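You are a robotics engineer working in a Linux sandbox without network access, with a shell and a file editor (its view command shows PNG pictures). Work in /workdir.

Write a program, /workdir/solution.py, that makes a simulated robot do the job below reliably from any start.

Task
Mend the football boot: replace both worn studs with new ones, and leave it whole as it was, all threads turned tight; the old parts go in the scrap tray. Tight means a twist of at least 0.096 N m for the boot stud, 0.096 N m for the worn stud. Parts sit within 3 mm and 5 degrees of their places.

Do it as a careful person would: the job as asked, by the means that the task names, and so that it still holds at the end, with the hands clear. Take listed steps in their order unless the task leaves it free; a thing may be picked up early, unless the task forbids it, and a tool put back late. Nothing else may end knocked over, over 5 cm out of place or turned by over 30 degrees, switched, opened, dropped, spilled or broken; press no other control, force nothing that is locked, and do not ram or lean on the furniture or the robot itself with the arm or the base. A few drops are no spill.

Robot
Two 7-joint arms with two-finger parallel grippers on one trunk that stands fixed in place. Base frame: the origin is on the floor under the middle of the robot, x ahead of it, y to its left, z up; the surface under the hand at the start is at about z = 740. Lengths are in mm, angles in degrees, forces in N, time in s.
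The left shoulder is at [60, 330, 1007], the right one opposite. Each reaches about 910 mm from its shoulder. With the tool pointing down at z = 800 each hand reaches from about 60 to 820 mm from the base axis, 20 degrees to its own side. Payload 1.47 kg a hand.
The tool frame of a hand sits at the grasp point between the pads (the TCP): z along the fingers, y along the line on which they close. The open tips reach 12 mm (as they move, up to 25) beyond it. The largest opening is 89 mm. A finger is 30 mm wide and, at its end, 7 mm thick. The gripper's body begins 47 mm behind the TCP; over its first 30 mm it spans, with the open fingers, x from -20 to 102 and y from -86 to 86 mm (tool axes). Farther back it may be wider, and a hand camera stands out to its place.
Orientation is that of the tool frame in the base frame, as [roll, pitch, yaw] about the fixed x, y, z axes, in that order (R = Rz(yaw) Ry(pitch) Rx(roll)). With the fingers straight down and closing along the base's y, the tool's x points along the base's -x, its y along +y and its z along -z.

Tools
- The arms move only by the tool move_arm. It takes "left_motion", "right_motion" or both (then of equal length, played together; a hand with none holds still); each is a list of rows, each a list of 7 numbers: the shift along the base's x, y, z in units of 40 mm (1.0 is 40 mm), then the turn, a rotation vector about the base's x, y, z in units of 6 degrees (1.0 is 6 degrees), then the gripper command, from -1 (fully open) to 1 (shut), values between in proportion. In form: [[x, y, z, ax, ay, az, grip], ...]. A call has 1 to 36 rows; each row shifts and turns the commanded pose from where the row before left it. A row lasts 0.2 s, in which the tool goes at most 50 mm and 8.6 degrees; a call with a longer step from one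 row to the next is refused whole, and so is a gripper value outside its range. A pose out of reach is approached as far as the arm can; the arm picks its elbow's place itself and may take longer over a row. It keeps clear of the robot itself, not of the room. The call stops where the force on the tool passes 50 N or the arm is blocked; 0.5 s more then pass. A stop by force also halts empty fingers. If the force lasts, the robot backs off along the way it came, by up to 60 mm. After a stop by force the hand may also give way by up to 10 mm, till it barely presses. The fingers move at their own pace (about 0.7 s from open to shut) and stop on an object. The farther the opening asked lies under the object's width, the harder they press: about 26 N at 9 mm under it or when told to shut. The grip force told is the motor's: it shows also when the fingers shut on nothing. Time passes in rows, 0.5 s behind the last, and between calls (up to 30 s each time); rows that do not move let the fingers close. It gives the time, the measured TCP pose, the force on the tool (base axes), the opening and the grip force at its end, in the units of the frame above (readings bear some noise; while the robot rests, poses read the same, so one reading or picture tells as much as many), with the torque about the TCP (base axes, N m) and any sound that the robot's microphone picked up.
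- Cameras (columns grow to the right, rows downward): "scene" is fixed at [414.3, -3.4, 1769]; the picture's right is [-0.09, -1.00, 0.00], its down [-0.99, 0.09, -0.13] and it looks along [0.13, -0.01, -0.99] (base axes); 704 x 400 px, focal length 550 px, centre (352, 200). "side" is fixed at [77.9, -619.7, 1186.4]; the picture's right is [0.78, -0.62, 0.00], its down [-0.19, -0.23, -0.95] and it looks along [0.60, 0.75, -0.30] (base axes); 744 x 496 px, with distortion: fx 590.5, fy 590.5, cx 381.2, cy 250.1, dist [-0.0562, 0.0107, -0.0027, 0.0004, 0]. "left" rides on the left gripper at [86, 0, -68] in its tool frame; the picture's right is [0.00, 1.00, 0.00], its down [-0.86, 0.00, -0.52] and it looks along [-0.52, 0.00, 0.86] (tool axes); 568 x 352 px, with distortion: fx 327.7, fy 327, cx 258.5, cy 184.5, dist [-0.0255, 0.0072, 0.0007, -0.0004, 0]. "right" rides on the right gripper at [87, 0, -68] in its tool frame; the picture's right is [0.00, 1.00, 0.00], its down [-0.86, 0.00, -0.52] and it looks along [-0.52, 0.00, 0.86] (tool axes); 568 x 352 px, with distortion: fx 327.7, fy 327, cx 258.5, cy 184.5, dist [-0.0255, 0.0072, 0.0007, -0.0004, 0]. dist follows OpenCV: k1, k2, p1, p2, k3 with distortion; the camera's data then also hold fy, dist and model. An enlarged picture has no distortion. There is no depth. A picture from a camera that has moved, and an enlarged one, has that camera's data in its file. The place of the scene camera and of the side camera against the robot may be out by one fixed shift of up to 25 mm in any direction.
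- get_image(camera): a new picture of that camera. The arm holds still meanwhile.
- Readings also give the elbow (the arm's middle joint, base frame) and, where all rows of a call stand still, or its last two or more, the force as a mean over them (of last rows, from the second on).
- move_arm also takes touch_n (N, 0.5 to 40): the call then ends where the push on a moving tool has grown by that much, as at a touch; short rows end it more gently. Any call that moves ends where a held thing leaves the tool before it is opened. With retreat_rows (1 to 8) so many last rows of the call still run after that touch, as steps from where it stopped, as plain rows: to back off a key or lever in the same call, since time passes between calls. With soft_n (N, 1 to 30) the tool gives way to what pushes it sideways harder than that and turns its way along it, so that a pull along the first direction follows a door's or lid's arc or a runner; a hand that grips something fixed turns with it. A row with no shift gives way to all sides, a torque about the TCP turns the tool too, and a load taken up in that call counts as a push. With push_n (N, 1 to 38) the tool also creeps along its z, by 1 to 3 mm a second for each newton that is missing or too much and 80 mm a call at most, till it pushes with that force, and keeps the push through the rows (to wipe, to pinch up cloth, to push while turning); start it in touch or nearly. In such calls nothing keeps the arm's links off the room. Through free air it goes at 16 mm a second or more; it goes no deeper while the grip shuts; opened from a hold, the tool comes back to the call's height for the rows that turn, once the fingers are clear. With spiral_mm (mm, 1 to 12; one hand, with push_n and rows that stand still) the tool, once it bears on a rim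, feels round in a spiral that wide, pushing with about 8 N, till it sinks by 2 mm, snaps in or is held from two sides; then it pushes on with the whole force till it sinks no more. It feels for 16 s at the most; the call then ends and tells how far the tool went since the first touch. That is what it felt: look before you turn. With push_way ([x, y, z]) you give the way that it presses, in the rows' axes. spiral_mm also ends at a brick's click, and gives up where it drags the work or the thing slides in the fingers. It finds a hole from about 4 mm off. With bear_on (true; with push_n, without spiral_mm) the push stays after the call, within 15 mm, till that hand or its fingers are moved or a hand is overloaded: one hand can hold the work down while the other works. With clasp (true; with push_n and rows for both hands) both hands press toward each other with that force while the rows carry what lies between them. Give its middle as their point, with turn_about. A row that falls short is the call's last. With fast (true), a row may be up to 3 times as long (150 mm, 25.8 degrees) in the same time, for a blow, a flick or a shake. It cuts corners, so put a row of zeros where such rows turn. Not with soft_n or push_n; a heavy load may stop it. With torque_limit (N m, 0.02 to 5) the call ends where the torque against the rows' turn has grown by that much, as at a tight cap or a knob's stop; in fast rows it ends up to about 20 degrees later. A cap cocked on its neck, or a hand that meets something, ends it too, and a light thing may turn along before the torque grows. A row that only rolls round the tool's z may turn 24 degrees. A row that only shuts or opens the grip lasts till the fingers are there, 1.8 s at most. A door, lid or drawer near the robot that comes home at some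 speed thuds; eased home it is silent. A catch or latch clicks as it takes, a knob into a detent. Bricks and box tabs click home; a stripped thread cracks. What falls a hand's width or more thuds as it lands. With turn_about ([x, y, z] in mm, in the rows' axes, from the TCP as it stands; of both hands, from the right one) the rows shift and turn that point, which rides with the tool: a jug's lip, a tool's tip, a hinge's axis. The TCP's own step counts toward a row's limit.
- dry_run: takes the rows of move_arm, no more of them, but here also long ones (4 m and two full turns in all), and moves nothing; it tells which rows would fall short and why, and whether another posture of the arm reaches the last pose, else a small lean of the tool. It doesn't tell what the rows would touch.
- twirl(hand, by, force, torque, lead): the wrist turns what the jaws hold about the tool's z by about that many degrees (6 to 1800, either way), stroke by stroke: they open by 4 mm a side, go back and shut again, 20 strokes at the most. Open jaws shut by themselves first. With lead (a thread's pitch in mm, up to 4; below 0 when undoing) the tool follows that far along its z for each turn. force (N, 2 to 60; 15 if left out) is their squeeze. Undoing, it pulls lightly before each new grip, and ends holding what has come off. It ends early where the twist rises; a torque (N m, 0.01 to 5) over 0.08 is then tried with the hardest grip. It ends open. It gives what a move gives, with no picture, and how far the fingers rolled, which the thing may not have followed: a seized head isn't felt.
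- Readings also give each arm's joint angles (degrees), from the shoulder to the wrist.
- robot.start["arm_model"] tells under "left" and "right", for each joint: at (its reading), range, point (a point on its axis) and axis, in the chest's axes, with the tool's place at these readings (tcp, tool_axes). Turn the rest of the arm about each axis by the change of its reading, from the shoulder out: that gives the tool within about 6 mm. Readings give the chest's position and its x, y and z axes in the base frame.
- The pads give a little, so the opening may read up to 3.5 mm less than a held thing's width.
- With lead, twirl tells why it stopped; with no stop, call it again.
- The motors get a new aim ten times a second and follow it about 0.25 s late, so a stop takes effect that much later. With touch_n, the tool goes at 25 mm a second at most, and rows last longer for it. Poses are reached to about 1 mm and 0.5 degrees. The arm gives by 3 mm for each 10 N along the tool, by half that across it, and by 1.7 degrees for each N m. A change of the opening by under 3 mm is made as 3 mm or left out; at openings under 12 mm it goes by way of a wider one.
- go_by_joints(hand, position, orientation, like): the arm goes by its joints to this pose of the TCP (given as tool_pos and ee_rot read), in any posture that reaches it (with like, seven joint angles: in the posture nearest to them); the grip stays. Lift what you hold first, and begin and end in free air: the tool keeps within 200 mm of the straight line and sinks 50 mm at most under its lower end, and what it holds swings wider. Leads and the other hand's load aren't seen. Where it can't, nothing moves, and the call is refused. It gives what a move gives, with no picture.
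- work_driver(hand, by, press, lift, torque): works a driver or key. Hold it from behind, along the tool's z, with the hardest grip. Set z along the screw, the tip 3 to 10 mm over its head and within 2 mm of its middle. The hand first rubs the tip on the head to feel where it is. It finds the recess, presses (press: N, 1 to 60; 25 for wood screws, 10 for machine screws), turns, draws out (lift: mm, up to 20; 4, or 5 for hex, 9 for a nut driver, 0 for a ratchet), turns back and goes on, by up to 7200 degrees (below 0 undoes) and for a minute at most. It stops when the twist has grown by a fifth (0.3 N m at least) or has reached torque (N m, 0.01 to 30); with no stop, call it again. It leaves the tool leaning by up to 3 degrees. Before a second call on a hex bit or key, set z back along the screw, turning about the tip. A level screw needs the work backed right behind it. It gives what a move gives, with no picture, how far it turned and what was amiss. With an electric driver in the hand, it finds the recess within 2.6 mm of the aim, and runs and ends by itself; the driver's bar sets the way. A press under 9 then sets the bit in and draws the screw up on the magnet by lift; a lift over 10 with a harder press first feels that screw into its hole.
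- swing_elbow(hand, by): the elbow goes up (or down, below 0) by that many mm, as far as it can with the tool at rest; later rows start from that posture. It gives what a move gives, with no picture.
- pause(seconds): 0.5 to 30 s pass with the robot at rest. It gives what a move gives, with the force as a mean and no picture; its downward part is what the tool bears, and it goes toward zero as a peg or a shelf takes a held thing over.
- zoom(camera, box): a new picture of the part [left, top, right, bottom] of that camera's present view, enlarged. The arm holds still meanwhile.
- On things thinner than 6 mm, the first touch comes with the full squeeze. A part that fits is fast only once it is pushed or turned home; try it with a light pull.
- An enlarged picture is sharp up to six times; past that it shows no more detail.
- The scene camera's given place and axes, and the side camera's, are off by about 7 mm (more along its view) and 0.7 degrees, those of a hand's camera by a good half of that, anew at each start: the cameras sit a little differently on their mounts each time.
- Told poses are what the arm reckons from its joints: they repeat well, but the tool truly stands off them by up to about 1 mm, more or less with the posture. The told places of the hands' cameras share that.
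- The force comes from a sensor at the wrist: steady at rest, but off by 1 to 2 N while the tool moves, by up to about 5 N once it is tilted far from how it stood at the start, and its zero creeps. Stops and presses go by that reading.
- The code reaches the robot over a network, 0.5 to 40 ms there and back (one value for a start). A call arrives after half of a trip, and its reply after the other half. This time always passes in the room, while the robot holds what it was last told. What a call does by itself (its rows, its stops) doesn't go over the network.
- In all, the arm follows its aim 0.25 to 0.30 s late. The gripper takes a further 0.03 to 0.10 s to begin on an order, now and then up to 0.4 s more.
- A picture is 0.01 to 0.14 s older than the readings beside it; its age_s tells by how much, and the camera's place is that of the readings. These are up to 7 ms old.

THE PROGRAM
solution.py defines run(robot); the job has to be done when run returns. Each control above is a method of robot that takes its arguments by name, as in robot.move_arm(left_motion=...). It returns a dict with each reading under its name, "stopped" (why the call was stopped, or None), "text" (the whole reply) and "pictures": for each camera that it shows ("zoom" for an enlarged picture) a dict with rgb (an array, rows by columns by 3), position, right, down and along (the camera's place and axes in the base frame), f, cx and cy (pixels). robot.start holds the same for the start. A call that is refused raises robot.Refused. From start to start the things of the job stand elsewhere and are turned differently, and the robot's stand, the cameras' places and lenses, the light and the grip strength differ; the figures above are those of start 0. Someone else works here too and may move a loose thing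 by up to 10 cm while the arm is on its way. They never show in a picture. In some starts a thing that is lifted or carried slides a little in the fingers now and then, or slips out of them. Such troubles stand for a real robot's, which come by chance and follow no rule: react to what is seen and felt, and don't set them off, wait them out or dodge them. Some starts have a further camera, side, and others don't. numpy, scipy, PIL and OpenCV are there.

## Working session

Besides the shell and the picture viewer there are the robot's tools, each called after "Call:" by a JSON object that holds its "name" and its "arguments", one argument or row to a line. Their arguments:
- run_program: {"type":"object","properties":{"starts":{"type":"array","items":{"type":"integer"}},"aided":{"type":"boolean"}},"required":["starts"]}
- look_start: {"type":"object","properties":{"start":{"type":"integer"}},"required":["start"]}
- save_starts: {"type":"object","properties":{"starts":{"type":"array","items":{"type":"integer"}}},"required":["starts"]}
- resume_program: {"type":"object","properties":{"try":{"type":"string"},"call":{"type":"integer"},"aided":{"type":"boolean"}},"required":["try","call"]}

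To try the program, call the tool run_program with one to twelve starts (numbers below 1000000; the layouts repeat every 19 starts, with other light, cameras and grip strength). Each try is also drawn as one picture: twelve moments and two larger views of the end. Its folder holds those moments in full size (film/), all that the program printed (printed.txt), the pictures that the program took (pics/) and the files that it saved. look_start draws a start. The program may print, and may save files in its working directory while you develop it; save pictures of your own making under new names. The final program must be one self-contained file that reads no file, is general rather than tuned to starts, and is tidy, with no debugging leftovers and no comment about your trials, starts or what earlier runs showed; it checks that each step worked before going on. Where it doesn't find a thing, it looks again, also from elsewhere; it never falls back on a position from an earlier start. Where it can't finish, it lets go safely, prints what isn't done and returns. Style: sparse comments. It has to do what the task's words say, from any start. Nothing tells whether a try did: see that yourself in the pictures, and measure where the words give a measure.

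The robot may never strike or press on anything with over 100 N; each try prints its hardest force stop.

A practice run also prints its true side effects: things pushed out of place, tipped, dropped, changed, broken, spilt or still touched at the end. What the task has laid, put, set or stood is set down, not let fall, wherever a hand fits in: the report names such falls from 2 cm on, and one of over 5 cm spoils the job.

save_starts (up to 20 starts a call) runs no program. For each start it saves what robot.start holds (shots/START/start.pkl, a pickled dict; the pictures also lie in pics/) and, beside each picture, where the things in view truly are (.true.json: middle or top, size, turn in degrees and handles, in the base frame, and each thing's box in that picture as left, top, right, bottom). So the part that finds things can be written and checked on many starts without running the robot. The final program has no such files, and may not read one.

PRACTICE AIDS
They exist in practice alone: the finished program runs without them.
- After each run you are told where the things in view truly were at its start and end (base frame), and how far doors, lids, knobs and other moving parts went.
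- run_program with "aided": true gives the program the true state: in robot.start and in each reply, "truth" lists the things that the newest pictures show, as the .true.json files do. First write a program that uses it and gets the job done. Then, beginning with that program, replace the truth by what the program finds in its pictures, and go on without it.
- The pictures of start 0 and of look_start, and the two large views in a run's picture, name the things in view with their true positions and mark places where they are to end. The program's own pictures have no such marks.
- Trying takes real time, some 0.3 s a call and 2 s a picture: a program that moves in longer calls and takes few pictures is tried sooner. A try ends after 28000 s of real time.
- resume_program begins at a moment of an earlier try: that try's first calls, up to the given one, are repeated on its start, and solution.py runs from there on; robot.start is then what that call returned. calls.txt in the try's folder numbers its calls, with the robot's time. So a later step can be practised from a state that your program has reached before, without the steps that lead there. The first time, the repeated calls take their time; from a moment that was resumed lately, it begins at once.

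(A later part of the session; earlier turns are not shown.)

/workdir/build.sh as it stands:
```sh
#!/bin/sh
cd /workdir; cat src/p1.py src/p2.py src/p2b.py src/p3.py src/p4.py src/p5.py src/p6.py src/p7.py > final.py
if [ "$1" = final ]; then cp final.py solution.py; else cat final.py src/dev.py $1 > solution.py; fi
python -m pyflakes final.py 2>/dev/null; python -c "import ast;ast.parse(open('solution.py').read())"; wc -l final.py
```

```bash
cd /workdir; grep -E '\] (>|!|  IDENT|  grip|  plan.*fits)' runs/024_start62/log.txt | cut -c1-190 | sed 's/  */ /g' | grep -v 'IDENT . first None'; ./build.sh
```

```text
[191 t0] > WANT 30
[191 t0] > fetch_new
[191 t0] > find_loose 1
[195 t607] IDENT r first (598.7 -192.8 750.4|tilt 105.9 hd -91 x 90) views [0.64]
[195 t607] > confirm (598.7 -192.8 750.4|tilt 105.9 hd -91 x 90)
[198 t616] IDENT r known (596.9 -191.0 750.7|tilt 105.2 hd -90 x 90) views [0.64, 0.69]
[198 t616] plan right (599.8 -202.1 769.3|tilt 132.0 hd 120 x 120) gap 36 cost 23.4 fits False grip (-6.5 2.9 20.7|tilt 116.4 hd -147 x 167) 0.8s
[198 t616] > pick_loose right (596.9 -191.0 750.7|tilt 105.2 hd -90 x 90)
[198 t616] plan right (599.8 -202.1 769.3|tilt 132.0 hd 120 x 120) gap 36 cost 23.4 fits False grip (-6.5 2.9 20.7|tilt 116.4 hd -147 x 167) 0.8s
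[203 t630] IDENT r known (596.8 -192.7 749.0|tilt 100.1 hd -90 x 88) views [0.63, 0.68, 0.74]
[203 t630] plan right (600.3 -204.6 769.0|tilt 132.0 hd 120 x 120) gap 36 cost 23.0 fits False grip (-6.8 3.0 22.3|tilt 121.1 hd -145 x 172) 0.7s
[210 t639] grip o004_grip (-7.6 2.0 21.4|tilt 121.1 hd -145 x 172) -> (-7.1 2.1 21.5|tilt 117.1 hd -148 x 170) m 0.62 
[210 t639] > insert right 0
[210 t639] > put_on_table right
[210 t639] > set_down right
[217 t650] grip o005_grip (-7.1 2.1 21.5|tilt 117.1 hd -148 x 170) -> (-7.6 1.9 22.1|tilt 116.6 hd -149 x 171) m 0.64 
[221 t658] > WANT 60
[221 t658] > fetch_new
[221 t658] > find_loose 1
[226 t663] IDENT r first (452.3 -61.3 750.4|tilt 105.0 hd -88 x 92) views [0.69]
[226 t663] > confirm (452.3 -61.3 750.4|tilt 105.0 hd -88 x 92)
[229 t671] IDENT r known (449.2 -59.7 750.2|tilt 106.1 hd -88 x 94) views [0.69, 0.68]
[229 t671] plan left (449.4 -65.5 766.6|tilt 180.0 hd 0 x 152) gap 36 cost 18.4 fits False grip (2.9 5.0 16.3|tilt 73.9 hd -120 x 58) 0.1s
[229 t671] plan right (449.4 -65.5 766.6|tilt 180.0 hd 0 x -28) gap 36 cost 18.1 fits False grip (-2.9 -5.0 16.3|tilt 73.9 hd 60 x -122) 0.1s
[229 t671] > pick_loose right (449.2 -59.7 750.2|tilt 106.1 hd -88 x 94)
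[229 t671] plan right (449.4 -65.5 766.6|tilt 180.0 hd 0 x -28) gap 36 cost 18.1 fits False grip (-2.9 -5.0 16.3|tilt 73.9 hd 60 x -122) 0.1s
[234 t676] IDENT r known (450.0 -60.6 750.4|tilt 106.5 hd -88 x 93) views [0.69, 0.68, 0.73]
[234 t676] plan right (450.2 -66.3 766.7|tilt 180.0 hd 0 x -28) gap 36 cost 18.0 fits False grip (-2.9 -5.0 16.3|tilt 73.5 hd 60 x -121) 0.1s
[241 t685] grip o009_grip (-2.8 -3.3 16.1|tilt 73.7 hd 60 x -121) -> (-3.2 -5.9 16.5|tilt 73.6 hd 57 x -113) m 0.75 
[241 t685] > insert right 0
[241 t685] > put_on_table right
[241 t685] > set_down right
[243 t687] grip o010_grip (-3.2 -5.9 16.5|tilt 73.6 hd 57 x -113) -> (-3.9 -6.0 16.9|tilt 72.1 hd 58 x -114) m 0.75 
[247 t694] > WANT 120
[247 t694] > fetch_new
[247 t694] > find_loose 1
[251 t701] IDENT r first (453.5 -60.2 750.5|tilt 105.0 hd -88 x 90) views [0.71]
[251 t701] > confirm (453.5 -60.2 750.5|tilt 105.0 hd -88 x 90)
[253 t708] IDENT r known (450.8 -58.6 750.5|tilt 106.3 hd -87 x 92) views [0.71, 0.69]
[253 t708] plan left (451.0 -64.4 766.9|tilt 180.0 hd 0 x -147) gap 36 cost 18.1 fits False grip (-2.9 5.0 16.3|tilt 73.7 hd -60 x 120) 0.1s
[253 t708] plan right (451.0 -64.4 766.9|tilt 180.0 hd 0 x 33) gap 36 cost 18.6 fits False grip (2.9 -5.0 16.3|tilt 73.7 hd 120 x -60) 0.1s
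[253 t708] > pick_loose left (450.8 -58.6 750.5|tilt 106.3 hd -87 x 92)
[253 t708] plan left (451.0 -64.4 766.9|tilt 180.0 hd 0 x -147) gap 36 cost 18.1 fits False grip (-2.9 5.0 16.3|tilt 73.7 hd -60 x 120) 0.1s
[258 t718] IDENT l known (451.6 -59.4 750.3|tilt 104.7 hd -89 x 91) views [0.71, 0.69, 0.67]
[258 t718] plan left (451.8 -65.2 766.7|tilt 180.0 hd 0 x -149) gap 36 cost 18.0 fits False grip (-2.9 5.0 16.5|tilt 75.3 hd -60 x 120) 0.1s
[265 t727] grip o014_grip (-2.8 3.3 15.7|tilt 75.2 hd -60 x 120) -> (-7.1 3.8 14.9|tilt 72.4 hd -56 x -173) m 0.39 
[265 t727] > insert left 0
[265 t727] > put_on_table left
[265 t727] > set_down left
[269 t735] grip o015_grip (-7.1 3.8 14.9|tilt 72.4 hd -56 x -173) -> (-4.8 6.3 18.6|tilt 77.8 hd -59 x -156) m 0.75 
[273 t741] > WANT 150
[273 t741] > fetch_new
[273 t741] > find_loose 1
[278 t749] IDENT r first (457.7 61.7 750.3|tilt 106.1 hd 112 x -66) views [0.69]
[278 t749] > confirm (457.7 61.7 750.3|tilt 106.1 hd 112 x -66)
[282 t756] IDENT l known (454.2 62.5 750.0|tilt 105.9 hd 113 x -69) views [0.69, 0.58]
[282 t756] plan left (452.0 67.9 766.4|tilt 180.0 hd 0 x -97) gap 36 cost 18.6 fits False grip (5.0 -2.9 16.4|tilt 74.1 hd 150 x -29) 0.1s
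[282 t756] plan right (452.0 67.9 766.4|tilt 180.0 hd 0 x 83) gap 36 cost 18.6 fits False grip (-5.0 2.9 16.4|tilt 74.1 hd -30 x 151) 0.1s
[282 t756] > pick_loose left (454.2 62.5 750.0|tilt 105.9 hd 113 x -69)
[282 t756] plan left (452.0 67.9 766.4|tilt 180.0 hd 0 x -97) gap 36 cost 18.6 fits False grip (5.0 -2.9 16.4|tilt 74.1 hd 150 x -29) 0.1s
[286 t762] IDENT l known (455.0 62.6 749.7|tilt 106.4 hd 113 x -69) views [0.69, 0.58, 0.67]
[286 t762] plan left (452.8 67.9 766.1|tilt 180.0 hd 0 x -97) gap 36 cost 18.0 fits False grip (5.0 -2.9 16.4|tilt 73.6 hd 150 x -28) 0.1s
[293 t770] grip o019_grip (5.4 -1.9 15.9|tilt 73.9 hd 150 x -28) -> (5.5 -1.6 16.4|tilt 75.9 hd 157 x -30) m 0.64 
[293 t770] > insert left 0
[293 t770] > put_on_table left
[293 t770] > set_down left
[295 t772] grip o020_grip (5.5 -1.6 16.4|tilt 75.9 hd 157 x -30) -> (5.5 -1.6 16.5|tilt 75.8 hd 158 x -29) m 0.66 
[299 t779] > WANT 90
[299 t779] > fetch_new
[299 t779] > find_loose 1
[304 t784] IDENT r first (451.9 59.2 750.4|tilt 106.1 hd 107 x -74) views [0.7]
[304 t784] > confirm (451.9 59.2 750.4|tilt 106.1 hd 107 x -74)
[308 t793] IDENT l known (448.9 60.2 750.0|tilt 105.6 hd 107 x -77) views [0.7, 0.58]
[308 t793] plan left (447.2 65.7 766.4|tilt 180.0 hd 0 x 17) gap 36 cost 14.3 fits False grip (0.0 5.8 16.4|tilt 74.4 hd -90 x 94) 0.1s
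[308 t793] plan right (447.2 65.7 766.4|tilt 180.0 hd 0 x -163) gap 36 cost 14.3 fits False grip (0.0 -5.8 16.4|tilt 74.4 hd 90 x -86) 0.1s
[308 t793] > pick_loose left (448.9 60.2 750.0|tilt 105.6 hd 107 x -77)
[308 t793] plan left (447.2 65.7 766.4|tilt 180.0 hd 0 x 17) gap 36 cost 14.3 fits False grip (0.0 5.8 16.4|tilt 74.4 hd -90 x 94) 0.1s
[312 t798] IDENT l known (449.3 59.5 749.7|tilt 105.9 hd 106 x -75) views [0.7, 0.58, 0.68]
[312 t798] plan left (447.7 65.0 766.1|tilt 180.0 hd 0 x 16) gap 36 cost 14.0 fits False grip (0.0 5.8 16.4|tilt 74.1 hd -90 x 92) 0.1s
[319 t806] grip o024_grip (-0.1 3.8 15.6|tilt 74.0 hd -90 x 92) -> (-0.8 6.6 16.4|tilt 74.3 hd -90 x 91) m 0.74 
[319 t806] > insert left 0
[319 t806] > put_on_table left
[319 t806] > set_down left
[321 t808] grip o025_grip (-0.8 6.6 16.4|tilt 74.3 hd -90 x 91) -> (-0.7 6.7 16.2|tilt 73.9 hd -90 x 93) m 0.75 
1533 final.py
```

```bash
cd /workdir; ./build.sh; tail -5 solution.py
```

```text
1533 final.py
_run=run
def run(robot):
    t=_time.time()
    try: _run(_Proxy(robot))
    finally: _log('real %.0f cpu %.0f'%(_time.time()-t,_time.process_time()))
```

Call:
{"name": "run_program", "arguments": {
  "starts": [66,67,68,69,70,71,72,73,74,75,76,77]
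}}

```text
start 66: the program ran to its end; ended at 1440 s after 556 calls; force stops 0; side effects: none; picture: runs/025_start66/film.png
truly, at the start (base frame, mm): boot stud middle [612.0, -284.0, 749.0], turned 2.0 degrees; boot stud middle [629.0, 98.0, 899.0], turned -90.0 degrees; boot stud middle [577.0, -27.0, 899.0], turned -90.0 degrees; boot stud middle [492.0, -190.0, 748.0], turned 125.0 degrees; boot stud middle [584.0, -83.0, 899.0], turned -90.0 degrees; boot stud middle [640.0, -83.0, 899.0], turned -90.0 degrees; worn stud middle [586.0, 98.0, 896.0], turned -90.0 degrees; worn stud middle [639.0, -27.0, 896.0], turned -90.0 degrees; scrap tray top [605.0, 245.0, 744.0], turned -108.0 degrees; football boot middle [608.0, 1.0, 816.0], turned -90.0 degrees; stud block middle [609.0, -228.0, 749.0], turned -88.0 degrees
truly, at the end (base frame, mm): boot stud middle [638.0, -26.0, 899.0], turned 166.0 degrees; boot stud middle [626.0, 99.0, 899.0], turned -89.0 degrees; boot stud middle [576.0, -27.0, 899.0], turned -89.0 degrees; boot stud middle [583.0, 98.0, 899.0], turned -104.0 degrees; boot stud middle [584.0, -83.0, 899.0], turned -89.0 degrees; boot stud middle [640.0, -82.0, 899.0], turned -89.0 degrees; worn stud middle [628.0, 238.0, 753.0], turned -142.0 degrees; worn stud middle [585.0, 251.0, 753.0], turned 50.0 degrees; scrap tray top [607.0, 244.0, 744.0], turned -108.0 degrees; scrap tray middle [607.0, 244.0, 752.0], turned -108.0 degrees; stud block middle [609.0, -228.0, 749.0], turned -88.0 degrees; football boot middle [606.0, 2.0, 816.0], turned -89.0 degrees
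Setback: a stud slipped from the right hand
Setback: the stud does not come up
Setback: a stud slipped from the right hand
Setback: the stud does not come up
Setback: a stud slipped from the right hand
Setback: a stud slipped from the left hand
Both studs are replaced and tight; the worn ones lie in the tray.

start 67: the program ran to its end; ended at 1039 s after 311 calls; force stops 0; side effects: none; picture: runs/025_start67/film.png
truly, at the start (base frame, mm): boot stud middle [499.0, -252.0, 749.0], turned -90.0 degrees; boot stud middle [629.0, 98.0, 899.0], turned -90.0 degrees; boot stud middle [577.0, -27.0, 899.0], turned -90.0 degrees; boot stud middle [638.0, -237.0, 764.0], turned 100.0 degrees; boot stud middle [584.0, -83.0, 899.0], turned -90.0 degrees; boot stud middle [640.0, -83.0, 899.0], turned -90.0 degrees; worn stud middle [586.0, 98.0, 896.0], turned -90.0 degrees; worn stud middle [639.0, -27.0, 896.0], turned -90.0 degrees; scrap tray top [607.0, 263.0, 744.0], turned -95.0 degrees; football boot middle [608.0, 1.0, 816.0], turned -90.0 degrees; stud block middle [609.0, -242.0, 749.0], turned -80.0 degrees; scrap tray middle [607.0, 263.0, 752.0], turned -95.0 degrees
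truly, at the end (base frame, mm): boot stud middle [586.0, 98.0, 899.0], turned -44.0 degrees; boot stud middle [629.0, 98.0, 899.0], turned -90.0 degrees; boot stud middle [577.0, -27.0, 899.0], turned -90.0 degrees; boot stud middle [639.0, -27.0, 899.0], turned -164.0 degrees; boot stud middle [584.0, -83.0, 899.0], turned -90.0 degrees; boot stud middle [640.0, -83.0, 899.0], turned -90.0 degrees; worn stud middle [585.0, 265.0, 753.0], turned 58.0 degrees; worn stud middle [631.0, 261.0, 753.0], turned -149.0 degrees; scrap tray top [607.0, 263.0, 744.0], turned -95.0 degrees; scrap tray middle [607.0, 263.0, 752.0], turned -95.0 degrees; stud block middle [609.0, -242.0, 749.0], turned -80.0 degrees; football boot middle [608.0, 1.0, 816.0], turned -90.0 degrees
Both studs are replaced and tight; the worn ones lie in the tray.

start 68: the program ran to its end; ended at 1214 s after 398 calls; force stops 0; side effects: none; picture: runs/025_start68/film.png
truly, at the start (base frame, mm): boot stud middle [726.0, -226.0, 749.0], turned 41.0 degrees; boot stud middle [679.0, 48.0, 899.0], turned -90.0 degrees; boot stud middle [627.0, -77.0, 899.0], turned -90.0 degrees; boot stud middle [685.0, -277.0, 764.0], turned 80.0 degrees; boot stud middle [634.0, -133.0, 899.0], turned -90.0 degrees; boot stud middle [690.0, -133.0, 899.0], turned -90.0 degrees; worn stud middle [636.0, 48.0, 896.0], turned -90.0 degrees; worn stud middle [689.0, -77.0, 896.0], turned -90.0 degrees; scrap tray top [688.0, 190.0, 744.0], turned -84.0 degrees; football boot middle [658.0, -49.0, 816.0], turned -90.0 degrees
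truly, at the end (base frame, mm): boot stud middle [636.0, 48.0, 899.0], turned -59.0 degrees; boot stud middle [679.0, 48.0, 899.0], turned -90.0 degrees; boot stud middle [627.0, -77.0, 899.0], turned -90.0 degrees; boot stud middle [689.0, -77.0, 899.0], turned 164.0 degrees; boot stud middle [634.0, -133.0, 899.0], turned -90.0 degrees; boot stud middle [690.0, -133.0, 899.0], turned -90.0 degrees; worn stud middle [666.0, 186.0, 753.0], turned 60.0 degrees; worn stud middle [711.0, 191.0, 753.0], turned -49.0 degrees; scrap tray top [689.0, 190.0, 744.0], turned -84.0 degrees; stud block middle [655.0, -272.0, 749.0], turned -100.0 degrees; scrap tray middle [689.0, 190.0, 752.0], turned -84.0 degrees; football boot middle [658.0, -49.0, 816.0], turned -90.0 degrees
Both studs are replaced and tight; the worn ones lie in the tray.

start 69: the program ran to its end; ended at 1087 s after 335 calls; force stops 0; side effects: none; picture: runs/025_start69/film.png
truly, at the start (base frame, mm): boot stud middle [576.0, -291.0, 764.0], turned 89.0 degrees; boot stud middle [630.0, 48.0, 899.0], turned -90.0 degrees; boot stud middle [577.0, -77.0, 899.0], turned -90.0 degrees; boot stud middle [525.0, -307.0, 748.0], turned -87.0 degrees; boot stud middle [584.0, -133.0, 899.0], turned -90.0 degrees; boot stud middle [640.0, -133.0, 899.0], turned -90.0 degrees; worn stud middle [587.0, 48.0, 896.0], turned -90.0 degrees; worn stud middle [639.0, -77.0, 896.0], turned -90.0 degrees; scrap tray top [658.0, 221.0, 744.0], turned -80.0 degrees
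truly, at the end (base frame, mm): boot stud middle [639.0, -77.0, 899.0], turned -163.0 degrees; boot stud middle [629.0, 48.0, 899.0], turned -90.0 degrees; boot stud middle [577.0, -77.0, 899.0], turned -90.0 degrees; boot stud middle [586.0, 48.0, 899.0], turned 127.0 degrees; boot stud middle [584.0, -133.0, 899.0], turned -90.0 degrees; boot stud middle [640.0, -133.0, 899.0], turned -90.0 degrees; worn stud middle [638.0, 217.0, 753.0], turned 80.0 degrees; worn stud middle [680.0, 224.0, 753.0], turned -110.0 degrees; scrap tray top [659.0, 221.0, 744.0], turned -80.0 degrees; stud block middle [606.0, -291.0, 749.0], turned -91.0 degrees; scrap tray middle [659.0, 221.0, 752.0], turned -80.0 degrees; football boot middle [608.0, -49.0, 816.0], turned -90.0 degrees
Both studs are replaced and tight; the worn ones lie in the tray.

start 70: the program ran to its end; ended at 1195 s after 406 calls; force stops 0; side effects: none; picture: runs/025_start70/film.png
truly, at the start (base frame, mm): boot stud middle [537.0, -332.0, 749.0], turned -18.0 degrees; boot stud middle [629.0, 48.0, 899.0], turned -90.0 degrees; boot stud middle [577.0, -77.0, 899.0], turned -90.0 degrees; boot stud middle [603.0, -340.0, 749.0], turned -19.0 degrees; boot stud middle [584.0, -133.0, 899.0], turned -90.0 degrees; boot stud middle [640.0, -133.0, 899.0], turned -90.0 degrees; worn stud middle [586.0, 48.0, 896.0], turned -90.0 degrees; worn stud middle [639.0, -77.0, 896.0], turned -90.0 degrees; scrap tray top [597.0, 230.0, 744.0], turned -74.0 degrees; football boot middle [608.0, -49.0, 816.0], turned -90.0 degrees
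truly, at the end (base frame, mm): boot stud middle [638.0, -77.0, 899.0], turned -179.0 degrees; boot stud middle [629.0, 48.0, 899.0], turned -90.0 degrees; boot stud middle [576.0, -76.0, 899.0], turned -90.0 degrees; boot stud middle [586.0, 49.0, 899.0], turned -124.0 degrees; boot stud middle [583.0, -132.0, 899.0], turned -90.0 degrees; boot stud middle [639.0, -133.0, 899.0], turned -90.0 degrees; worn stud middle [574.0, 222.0, 753.0], turned -100.0 degrees; worn stud middle [622.0, 236.0, 753.0], turned -40.0 degrees; scrap tray top [598.0, 230.0, 744.0], turned -74.0 degrees; stud block middle [608.0, -280.0, 749.0], turned -90.0 degrees; scrap tray middle [598.0, 230.0, 752.0], turned -74.0 degrees; football boot middle [608.0, -49.0, 816.0], turned -90.0 degrees
Both studs are replaced and tight; the worn ones lie in the tray.

start 71: the program ran to its end; ended at 1134 s after 362 calls; force stops 0; side effects: none; picture: runs/025_start71/film.png
truly, at the start (base frame, mm): boot stud middle [512.0, -216.0, 749.0], turned 82.0 degrees; boot stud middle [629.0, 148.0, 899.0], turned -90.0 degrees; boot stud middle [577.0, 23.0, 899.0], turned -90.0 degrees; boot stud middle [628.0, -178.0, 764.0], turned 94.0 degrees; boot stud middle [584.0, -33.0, 899.0], turned -90.0 degrees; boot stud middle [640.0, -33.0, 899.0], turned -90.0 degrees; worn stud middle [586.0, 148.0, 896.0], turned -90.0 degrees; worn stud middle [639.0, 23.0, 896.0], turned -90.0 degrees; scrap tray top [600.0, 339.0, 744.0], turned -82.0 degrees; football boot middle [608.0, 51.0, 816.0], turned -90.0 degrees; stud block middle [598.0, -180.0, 749.0], turned -86.0 degrees; scrap tray middle [600.0, 339.0, 752.0], turned -82.0 degrees
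truly, at the end (base frame, mm): boot stud middle [586.0, 148.0, 899.0], turned -42.0 degrees; boot stud middle [629.0, 148.0, 899.0], turned -90.0 degrees; boot stud middle [577.0, 23.0, 899.0], turned -90.0 degrees; boot stud middle [639.0, 23.0, 899.0], turned 180.0 degrees; boot stud middle [584.0, -33.0, 899.0], turned -90.0 degrees; boot stud middle [640.0, -33.0, 899.0], turned -90.0 degrees; worn stud middle [578.0, 337.0, 753.0], turned 80.0 degrees; worn stud middle [623.0, 342.0, 753.0], turned -100.0 degrees; scrap tray top [601.0, 339.0, 744.0], turned -82.0 degrees; scrap tray middle [601.0, 339.0, 752.0], turned -82.0 degrees; stud block middle [598.0, -180.0, 749.0], turned -86.0 degrees; football boot middle [608.0, 51.0, 816.0], turned -90.0 degrees
Both studs are replaced and tight; the worn ones lie in the tray.

start 72: the program ran to its end; ended at 1098 s after 346 calls; force stops 0; side effects: none; picture: runs/025_start72/film.png
truly, at the start (base frame, mm): boot stud middle [539.0, -234.0, 748.0], turned 33.0 degrees; boot stud middle [629.0, 148.0, 899.0], turned -90.0 degrees; boot stud middle [577.0, 23.0, 899.0], turned -90.0 degrees; boot stud middle [676.0, -232.0, 748.0], turned -146.0 degrees; boot stud middle [584.0, -33.0, 899.0], turned -90.0 degrees; boot stud middle [640.0, -33.0, 899.0], turned -90.0 degrees; worn stud middle [586.0, 148.0, 896.0], turned -90.0 degrees; worn stud middle [639.0, 23.0, 896.0], turned -90.0 degrees; scrap tray top [594.0, 291.0, 744.0], turned -70.0 degrees; scrap tray middle [594.0, 291.0, 752.0], turned -70.0 degrees; football boot middle [608.0, 51.0, 816.0], turned -90.0 degrees
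truly, at the end (base frame, mm): boot stud middle [586.0, 148.0, 899.0], turned -160.0 degrees; boot stud middle [629.0, 148.0, 899.0], turned -90.0 degrees; boot stud middle [577.0, 23.0, 899.0], turned -90.0 degrees; boot stud middle [639.0, 23.0, 899.0], turned 15.0 degrees; boot stud middle [584.0, -33.0, 899.0], turned -90.0 degrees; boot stud middle [640.0, -33.0, 899.0], turned -90.0 degrees; worn stud middle [570.0, 280.0, 753.0], turned -100.0 degrees; worn stud middle [614.0, 298.0, 753.0], turned -101.0 degrees; scrap tray top [594.0, 291.0, 744.0], turned -70.0 degrees; scrap tray middle [594.0, 291.0, 752.0], turned -70.0 degrees; stud block middle [608.0, -180.0, 749.0], turned -90.0 degrees; football boot middle [608.0, 51.0, 816.0], turned -90.0 degrees
Both studs are replaced and tight; the worn ones lie in the tray.

start 73: the program ran to its end; ended at 2201 s after 1010 calls; force stops 0; side effects: none; picture: runs/025_start73/film.png
truly, at the start (base frame, mm): boot stud middle [619.0, -197.0, 749.0], turned -10.0 degrees; boot stud middle [630.0, 98.0, 899.0], turned -90.0 degrees; boot stud middle [577.0, -27.0, 899.0], turned -90.0 degrees; boot stud middle [656.0, -259.0, 764.0], turned 88.0 degrees; boot stud middle [584.0, -83.0, 899.0], turned -90.0 degrees; boot stud middle [640.0, -83.0, 899.0], turned -90.0 degrees; worn stud middle [587.0, 98.0, 896.0], turned -90.0 degrees; worn stud middle [639.0, -27.0, 896.0], turned -90.0 degrees; scrap tray top [608.0, 210.0, 744.0], turned -85.0 degrees; football boot middle [608.0, 1.0, 816.0], turned -90.0 degrees; scrap tray middle [608.0, 210.0, 752.0], turned -85.0 degrees
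truly, at the end (base frame, mm): boot stud middle [601.0, -146.0, 749.0], turned 7.0 degrees; boot stud middle [629.0, 98.0, 899.0], turned -90.0 degrees; boot stud middle [577.0, -27.0, 899.0], turned -90.0 degrees; boot stud middle [639.0, -27.0, 899.0], turned -180.0 degrees; boot stud middle [584.0, -83.0, 899.0], turned -90.0 degrees; boot stud middle [640.0, -83.0, 899.0], turned -90.0 degrees; worn stud middle [633.0, 208.0, 753.0], turned -102.0 degrees; worn stud middle [587.0, 206.0, 753.0], turned 149.0 degrees; scrap tray top [609.0, 210.0, 744.0], turned -85.0 degrees; stud block middle [626.0, -258.0, 749.0], turned -92.0 degrees; scrap tray middle [609.0, 210.0, 752.0], turned -85.0 degrees; football boot middle [608.0, 1.0, 816.0], turned -90.0 degrees
Setback: a stud slipped from the right hand
Setback: the left hand has no free way
Setback: no new stud is to be found where a hand can grasp it
Setback: no new stud is to be found where a hand can grasp it
Setback: no new stud is to be found where a hand can grasp it
Setback: no new stud is to be found where a hand can grasp it
Setback: no new stud is to be found where a hand can grasp it
Setback: no new stud is to be found where a hand can grasp it
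Setback: the left hand has no free way
Setback: no new stud is to be found where a hand can grasp it
Not done: 0 worn studs to scrap, 1 new studs to fit.

start 74: the program ran to its end; ended at 1096 s after 350 calls; force stops 0; side effects: none; picture: runs/025_start74/film.png
truly, at the start (base frame, mm): boot stud middle [575.0, -265.0, 764.0], turned 104.0 degrees; boot stud middle [629.0, 98.0, 899.0], turned -90.0 degrees; boot stud middle [577.0, -27.0, 899.0], turned -90.0 degrees; boot stud middle [569.0, -187.0, 748.0], turned -97.0 degrees; boot stud middle [584.0, -83.0, 899.0], turned -90.0 degrees; boot stud middle [640.0, -83.0, 899.0], turned -90.0 degrees; worn stud middle [586.0, 98.0, 896.0], turned -90.0 degrees; worn stud middle [639.0, -27.0, 896.0], turned -90.0 degrees; scrap tray top [649.0, 251.0, 744.0], turned -64.0 degrees; football boot middle [608.0, 1.0, 816.0], turned -90.0 degrees
truly, at the end (base frame, mm): boot stud middle [639.0, -27.0, 899.0], turned -164.0 degrees; boot stud middle [629.0, 98.0, 899.0], turned -90.0 degrees; boot stud middle [577.0, -27.0, 899.0], turned -90.0 degrees; boot stud middle [586.0, 98.0, 899.0], turned 75.0 degrees; boot stud middle [584.0, -83.0, 899.0], turned -90.0 degrees; boot stud middle [640.0, -83.0, 899.0], turned -90.0 degrees; worn stud middle [627.0, 244.0, 753.0], turned 99.0 degrees; worn stud middle [672.0, 265.0, 753.0], turned 89.0 degrees; scrap tray top [650.0, 251.0, 744.0], turned -64.0 degrees; stud block middle [604.0, -258.0, 749.0], turned -76.0 degrees; scrap tray middle [650.0, 251.0, 752.0], turned -64.0 degrees; football boot middle [608.0, 1.0, 816.0], turned -90.0 degrees
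Both studs are replaced and tight; the worn ones lie in the tray.

start 75: the program ran to its end; ended at 1300 s after 458 calls; force stops 0; side effects: none; picture: runs/025_start75/film.png
truly, at the start (base frame, mm): boot stud middle [581.0, -375.0, 749.0], turned -174.0 degrees; boot stud middle [680.0, -2.0, 899.0], turned -90.0 degrees; boot stud middle [627.0, -127.0, 899.0], turned -90.0 degrees; boot stud middle [637.0, -282.0, 749.0], turned -10.0 degrees; boot stud middle [634.0, -183.0, 899.0], turned -90.0 degrees; boot stud middle [690.0, -183.0, 899.0], turned -90.0 degrees; worn stud middle [637.0, -2.0, 896.0], turned -90.0 degrees; worn stud middle [689.0, -127.0, 896.0], turned -90.0 degrees; scrap tray top [660.0, 195.0, 744.0], turned -111.0 degrees; football boot middle [658.0, -99.0, 816.0], turned -90.0 degrees
truly, at the end (base frame, mm): boot stud middle [689.0, -127.0, 899.0], turned -89.0 degrees; boot stud middle [679.0, -2.0, 899.0], turned -90.0 degrees; boot stud middle [627.0, -127.0, 899.0], turned -90.0 degrees; boot stud middle [636.0, -2.0, 899.0], turned 61.0 degrees; boot stud middle [634.0, -183.0, 899.0], turned -90.0 degrees; boot stud middle [690.0, -183.0, 899.0], turned -90.0 degrees; worn stud middle [686.0, 185.0, 753.0], turned 39.0 degrees; worn stud middle [646.0, 201.0, 752.0], turned 82.0 degrees; scrap tray top [661.0, 195.0, 744.0], turned -111.0 degrees; football boot middle [658.0, -99.0, 816.0], turned -90.0 degrees; stud block middle [667.0, -337.0, 749.0], turned -98.0 degrees; scrap tray middle [661.0, 195.0, 752.0], turned -111.0 degrees
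Setback: a stud slipped from the left hand
Setback: a stud slipped from the right hand
Both studs are replaced and tight; the worn ones lie in the tray.

start 76: the program ran to its end; ended at 988 s after 461 calls; force stops 0; side effects: none; picture: runs/025_start76/film.png
truly, at the start (base frame, mm): boot stud middle [647.0, -283.0, 749.0], turned -146.0 degrees; boot stud middle [630.0, 98.0, 899.0], turned -90.0 degrees; boot stud middle [577.0, -27.0, 899.0], turned -90.0 degrees; boot stud middle [638.0, -168.0, 748.0], turned -4.0 degrees; boot stud middle [584.0, -83.0, 899.0], turned -90.0 degrees; boot stud middle [640.0, -83.0, 899.0], turned -90.0 degrees; worn stud middle [587.0, 98.0, 896.0], turned -90.0 degrees; worn stud middle [639.0, -27.0, 896.0], turned -90.0 degrees; scrap tray top [635.0, 245.0, 744.0], turned -120.0 degrees; football boot middle [608.0, 1.0, 816.0], turned -90.0 degrees; stud block middle [619.0, -227.0, 749.0], turned -94.0 degrees
truly, at the end (base frame, mm): boot stud middle [566.0, 93.0, 904.0], turned 165.0 degrees; boot stud middle [608.0, 98.0, 899.0], turned -84.0 degrees; boot stud middle [569.0, -32.0, 899.0], turned -84.0 degrees; boot stud middle [638.0, -168.0, 748.0], turned -4.0 degrees; boot stud middle [581.0, -87.0, 899.0], turned -84.0 degrees; boot stud middle [637.0, -81.0, 899.0], turned -84.0 degrees; worn stud middle [655.0, 231.0, 753.0], turned -142.0 degrees; worn stud middle [615.0, 256.0, 753.0], turned -151.0 degrees; scrap tray top [635.0, 245.0, 744.0], turned -120.0 degrees; stud block middle [619.0, -227.0, 749.0], turned -94.0 degrees; scrap tray middle [635.0, 245.0, 752.0], turned -120.0 degrees; football boot middle [597.0, -1.0, 816.0], turned -84.0 degrees
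Setback: the stud does not come up
Setback: the stud does not come up
Setback: the stud does not come up
Setback: the stud does not come up
Setback: the stud does not come up
Setback: the stud does not come up
Setback: the stud does not come up
Setback: the stud does not come up
Setback: a stud slipped from the right hand
Not done: 0 worn studs to scrap, 2 new studs to fit.

start 77: the program ran to its end; ended at 1360 s after 464 calls; force stops 0; side effects: none; picture: runs/025_start77/film.png
truly, at the start (base frame, mm): boot stud middle [712.0, -246.0, 749.0], turned -73.0 degrees; boot stud middle [680.0, 48.0, 899.0], turned -90.0 degrees; boot stud middle [627.0, -77.0, 899.0], turned -90.0 degrees; boot stud middle [580.0, -289.0, 748.0], turned -119.0 degrees; boot stud middle [634.0, -133.0, 899.0], turned -90.0 degrees; boot stud middle [690.0, -133.0, 899.0], turned -90.0 degrees; worn stud middle [637.0, 48.0, 896.0], turned -90.0 degrees; worn stud middle [689.0, -77.0, 896.0], turned -90.0 degrees; scrap tray top [649.0, 202.0, 744.0], turned -91.0 degrees
truly, at the end (base frame, mm): boot stud middle [636.0, 48.0, 899.0], turned 36.0 degrees; boot stud middle [679.0, 48.0, 899.0], turned -90.0 degrees; boot stud middle [627.0, -77.0, 899.0], turned -90.0 degrees; boot stud middle [689.0, -77.0, 899.0], turned 118.0 degrees; boot stud middle [634.0, -133.0, 899.0], turned -90.0 degrees; boot stud middle [690.0, -133.0, 899.0], turned -90.0 degrees; worn stud middle [625.0, 200.0, 753.0], turned -120.0 degrees; worn stud middle [672.0, 199.0, 753.0], turned -51.0 degrees; scrap tray top [650.0, 201.0, 744.0], turned -91.0 degrees; stud block middle [660.0, -295.0, 749.0], turned -102.0 degrees; scrap tray middle [650.0, 201.0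, 752.0], turned -91.0 degrees; football boot middle [658.0, -49.0, 816.0], turned -90.0 degrees
Setback: a stud slipped from the right hand
Both studs are replaced and tight; the worn ones lie in the tray.
```

```bash
cd /workdir; grep -E '\] (>|!|  PECK)' runs/025_start76/log.txt | cut -c1-150 | sed 's/  */ /g' | tail -n +12 | grep -v 'SETBACK in \(next_step\|move_over\)' | head -50
```

```text
[147 t505] > fetch_new
[147 t505] > find_loose 2
[154 t510] > confirm (647.8 -276.6 750.3|tilt 105.4 hd -83 x 99)
[156 t520] > confirm (638.8 -174.0 748.7|tilt 90.0 hd 86 x 179)
[158 t523] > pick_loose right (646.0 -276.4 750.4|tilt 105.2 hd -82 x 98)
[169 t560] > insert right 0
[186 t587] PECK False tip-mouth [0.1 0.8 8.3]
[193 t594] PECK False tip-mouth [ 2.6 -0.8 7.5]
[200 t601] PECK False tip-mouth [1.4 2. 8.1]
[205 t606] PECK True tip-mouth [-0.6 0.2 0.9]
[225 t634] > next_step
[225 t634] > move_over 0 3
[257 t677] > next_step
[257 t677] > move_over 0 3
[283 t711] > next_step
[283 t711] > move_over 0 3
[312 t757] > next_step
[312 t757] > move_over 0 3
[339 t796] > next_step
[339 t796] > move_over 0 3
[370 t846] > next_step
[370 t846] > move_over 0 3
[396 t887] > next_step
[396 t887] > move_over 0 3
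[423 t924] > next_step
[423 t924] > move_over 0 3
[448 t955] > next_step
[448 t955] > move_over 0 3
```

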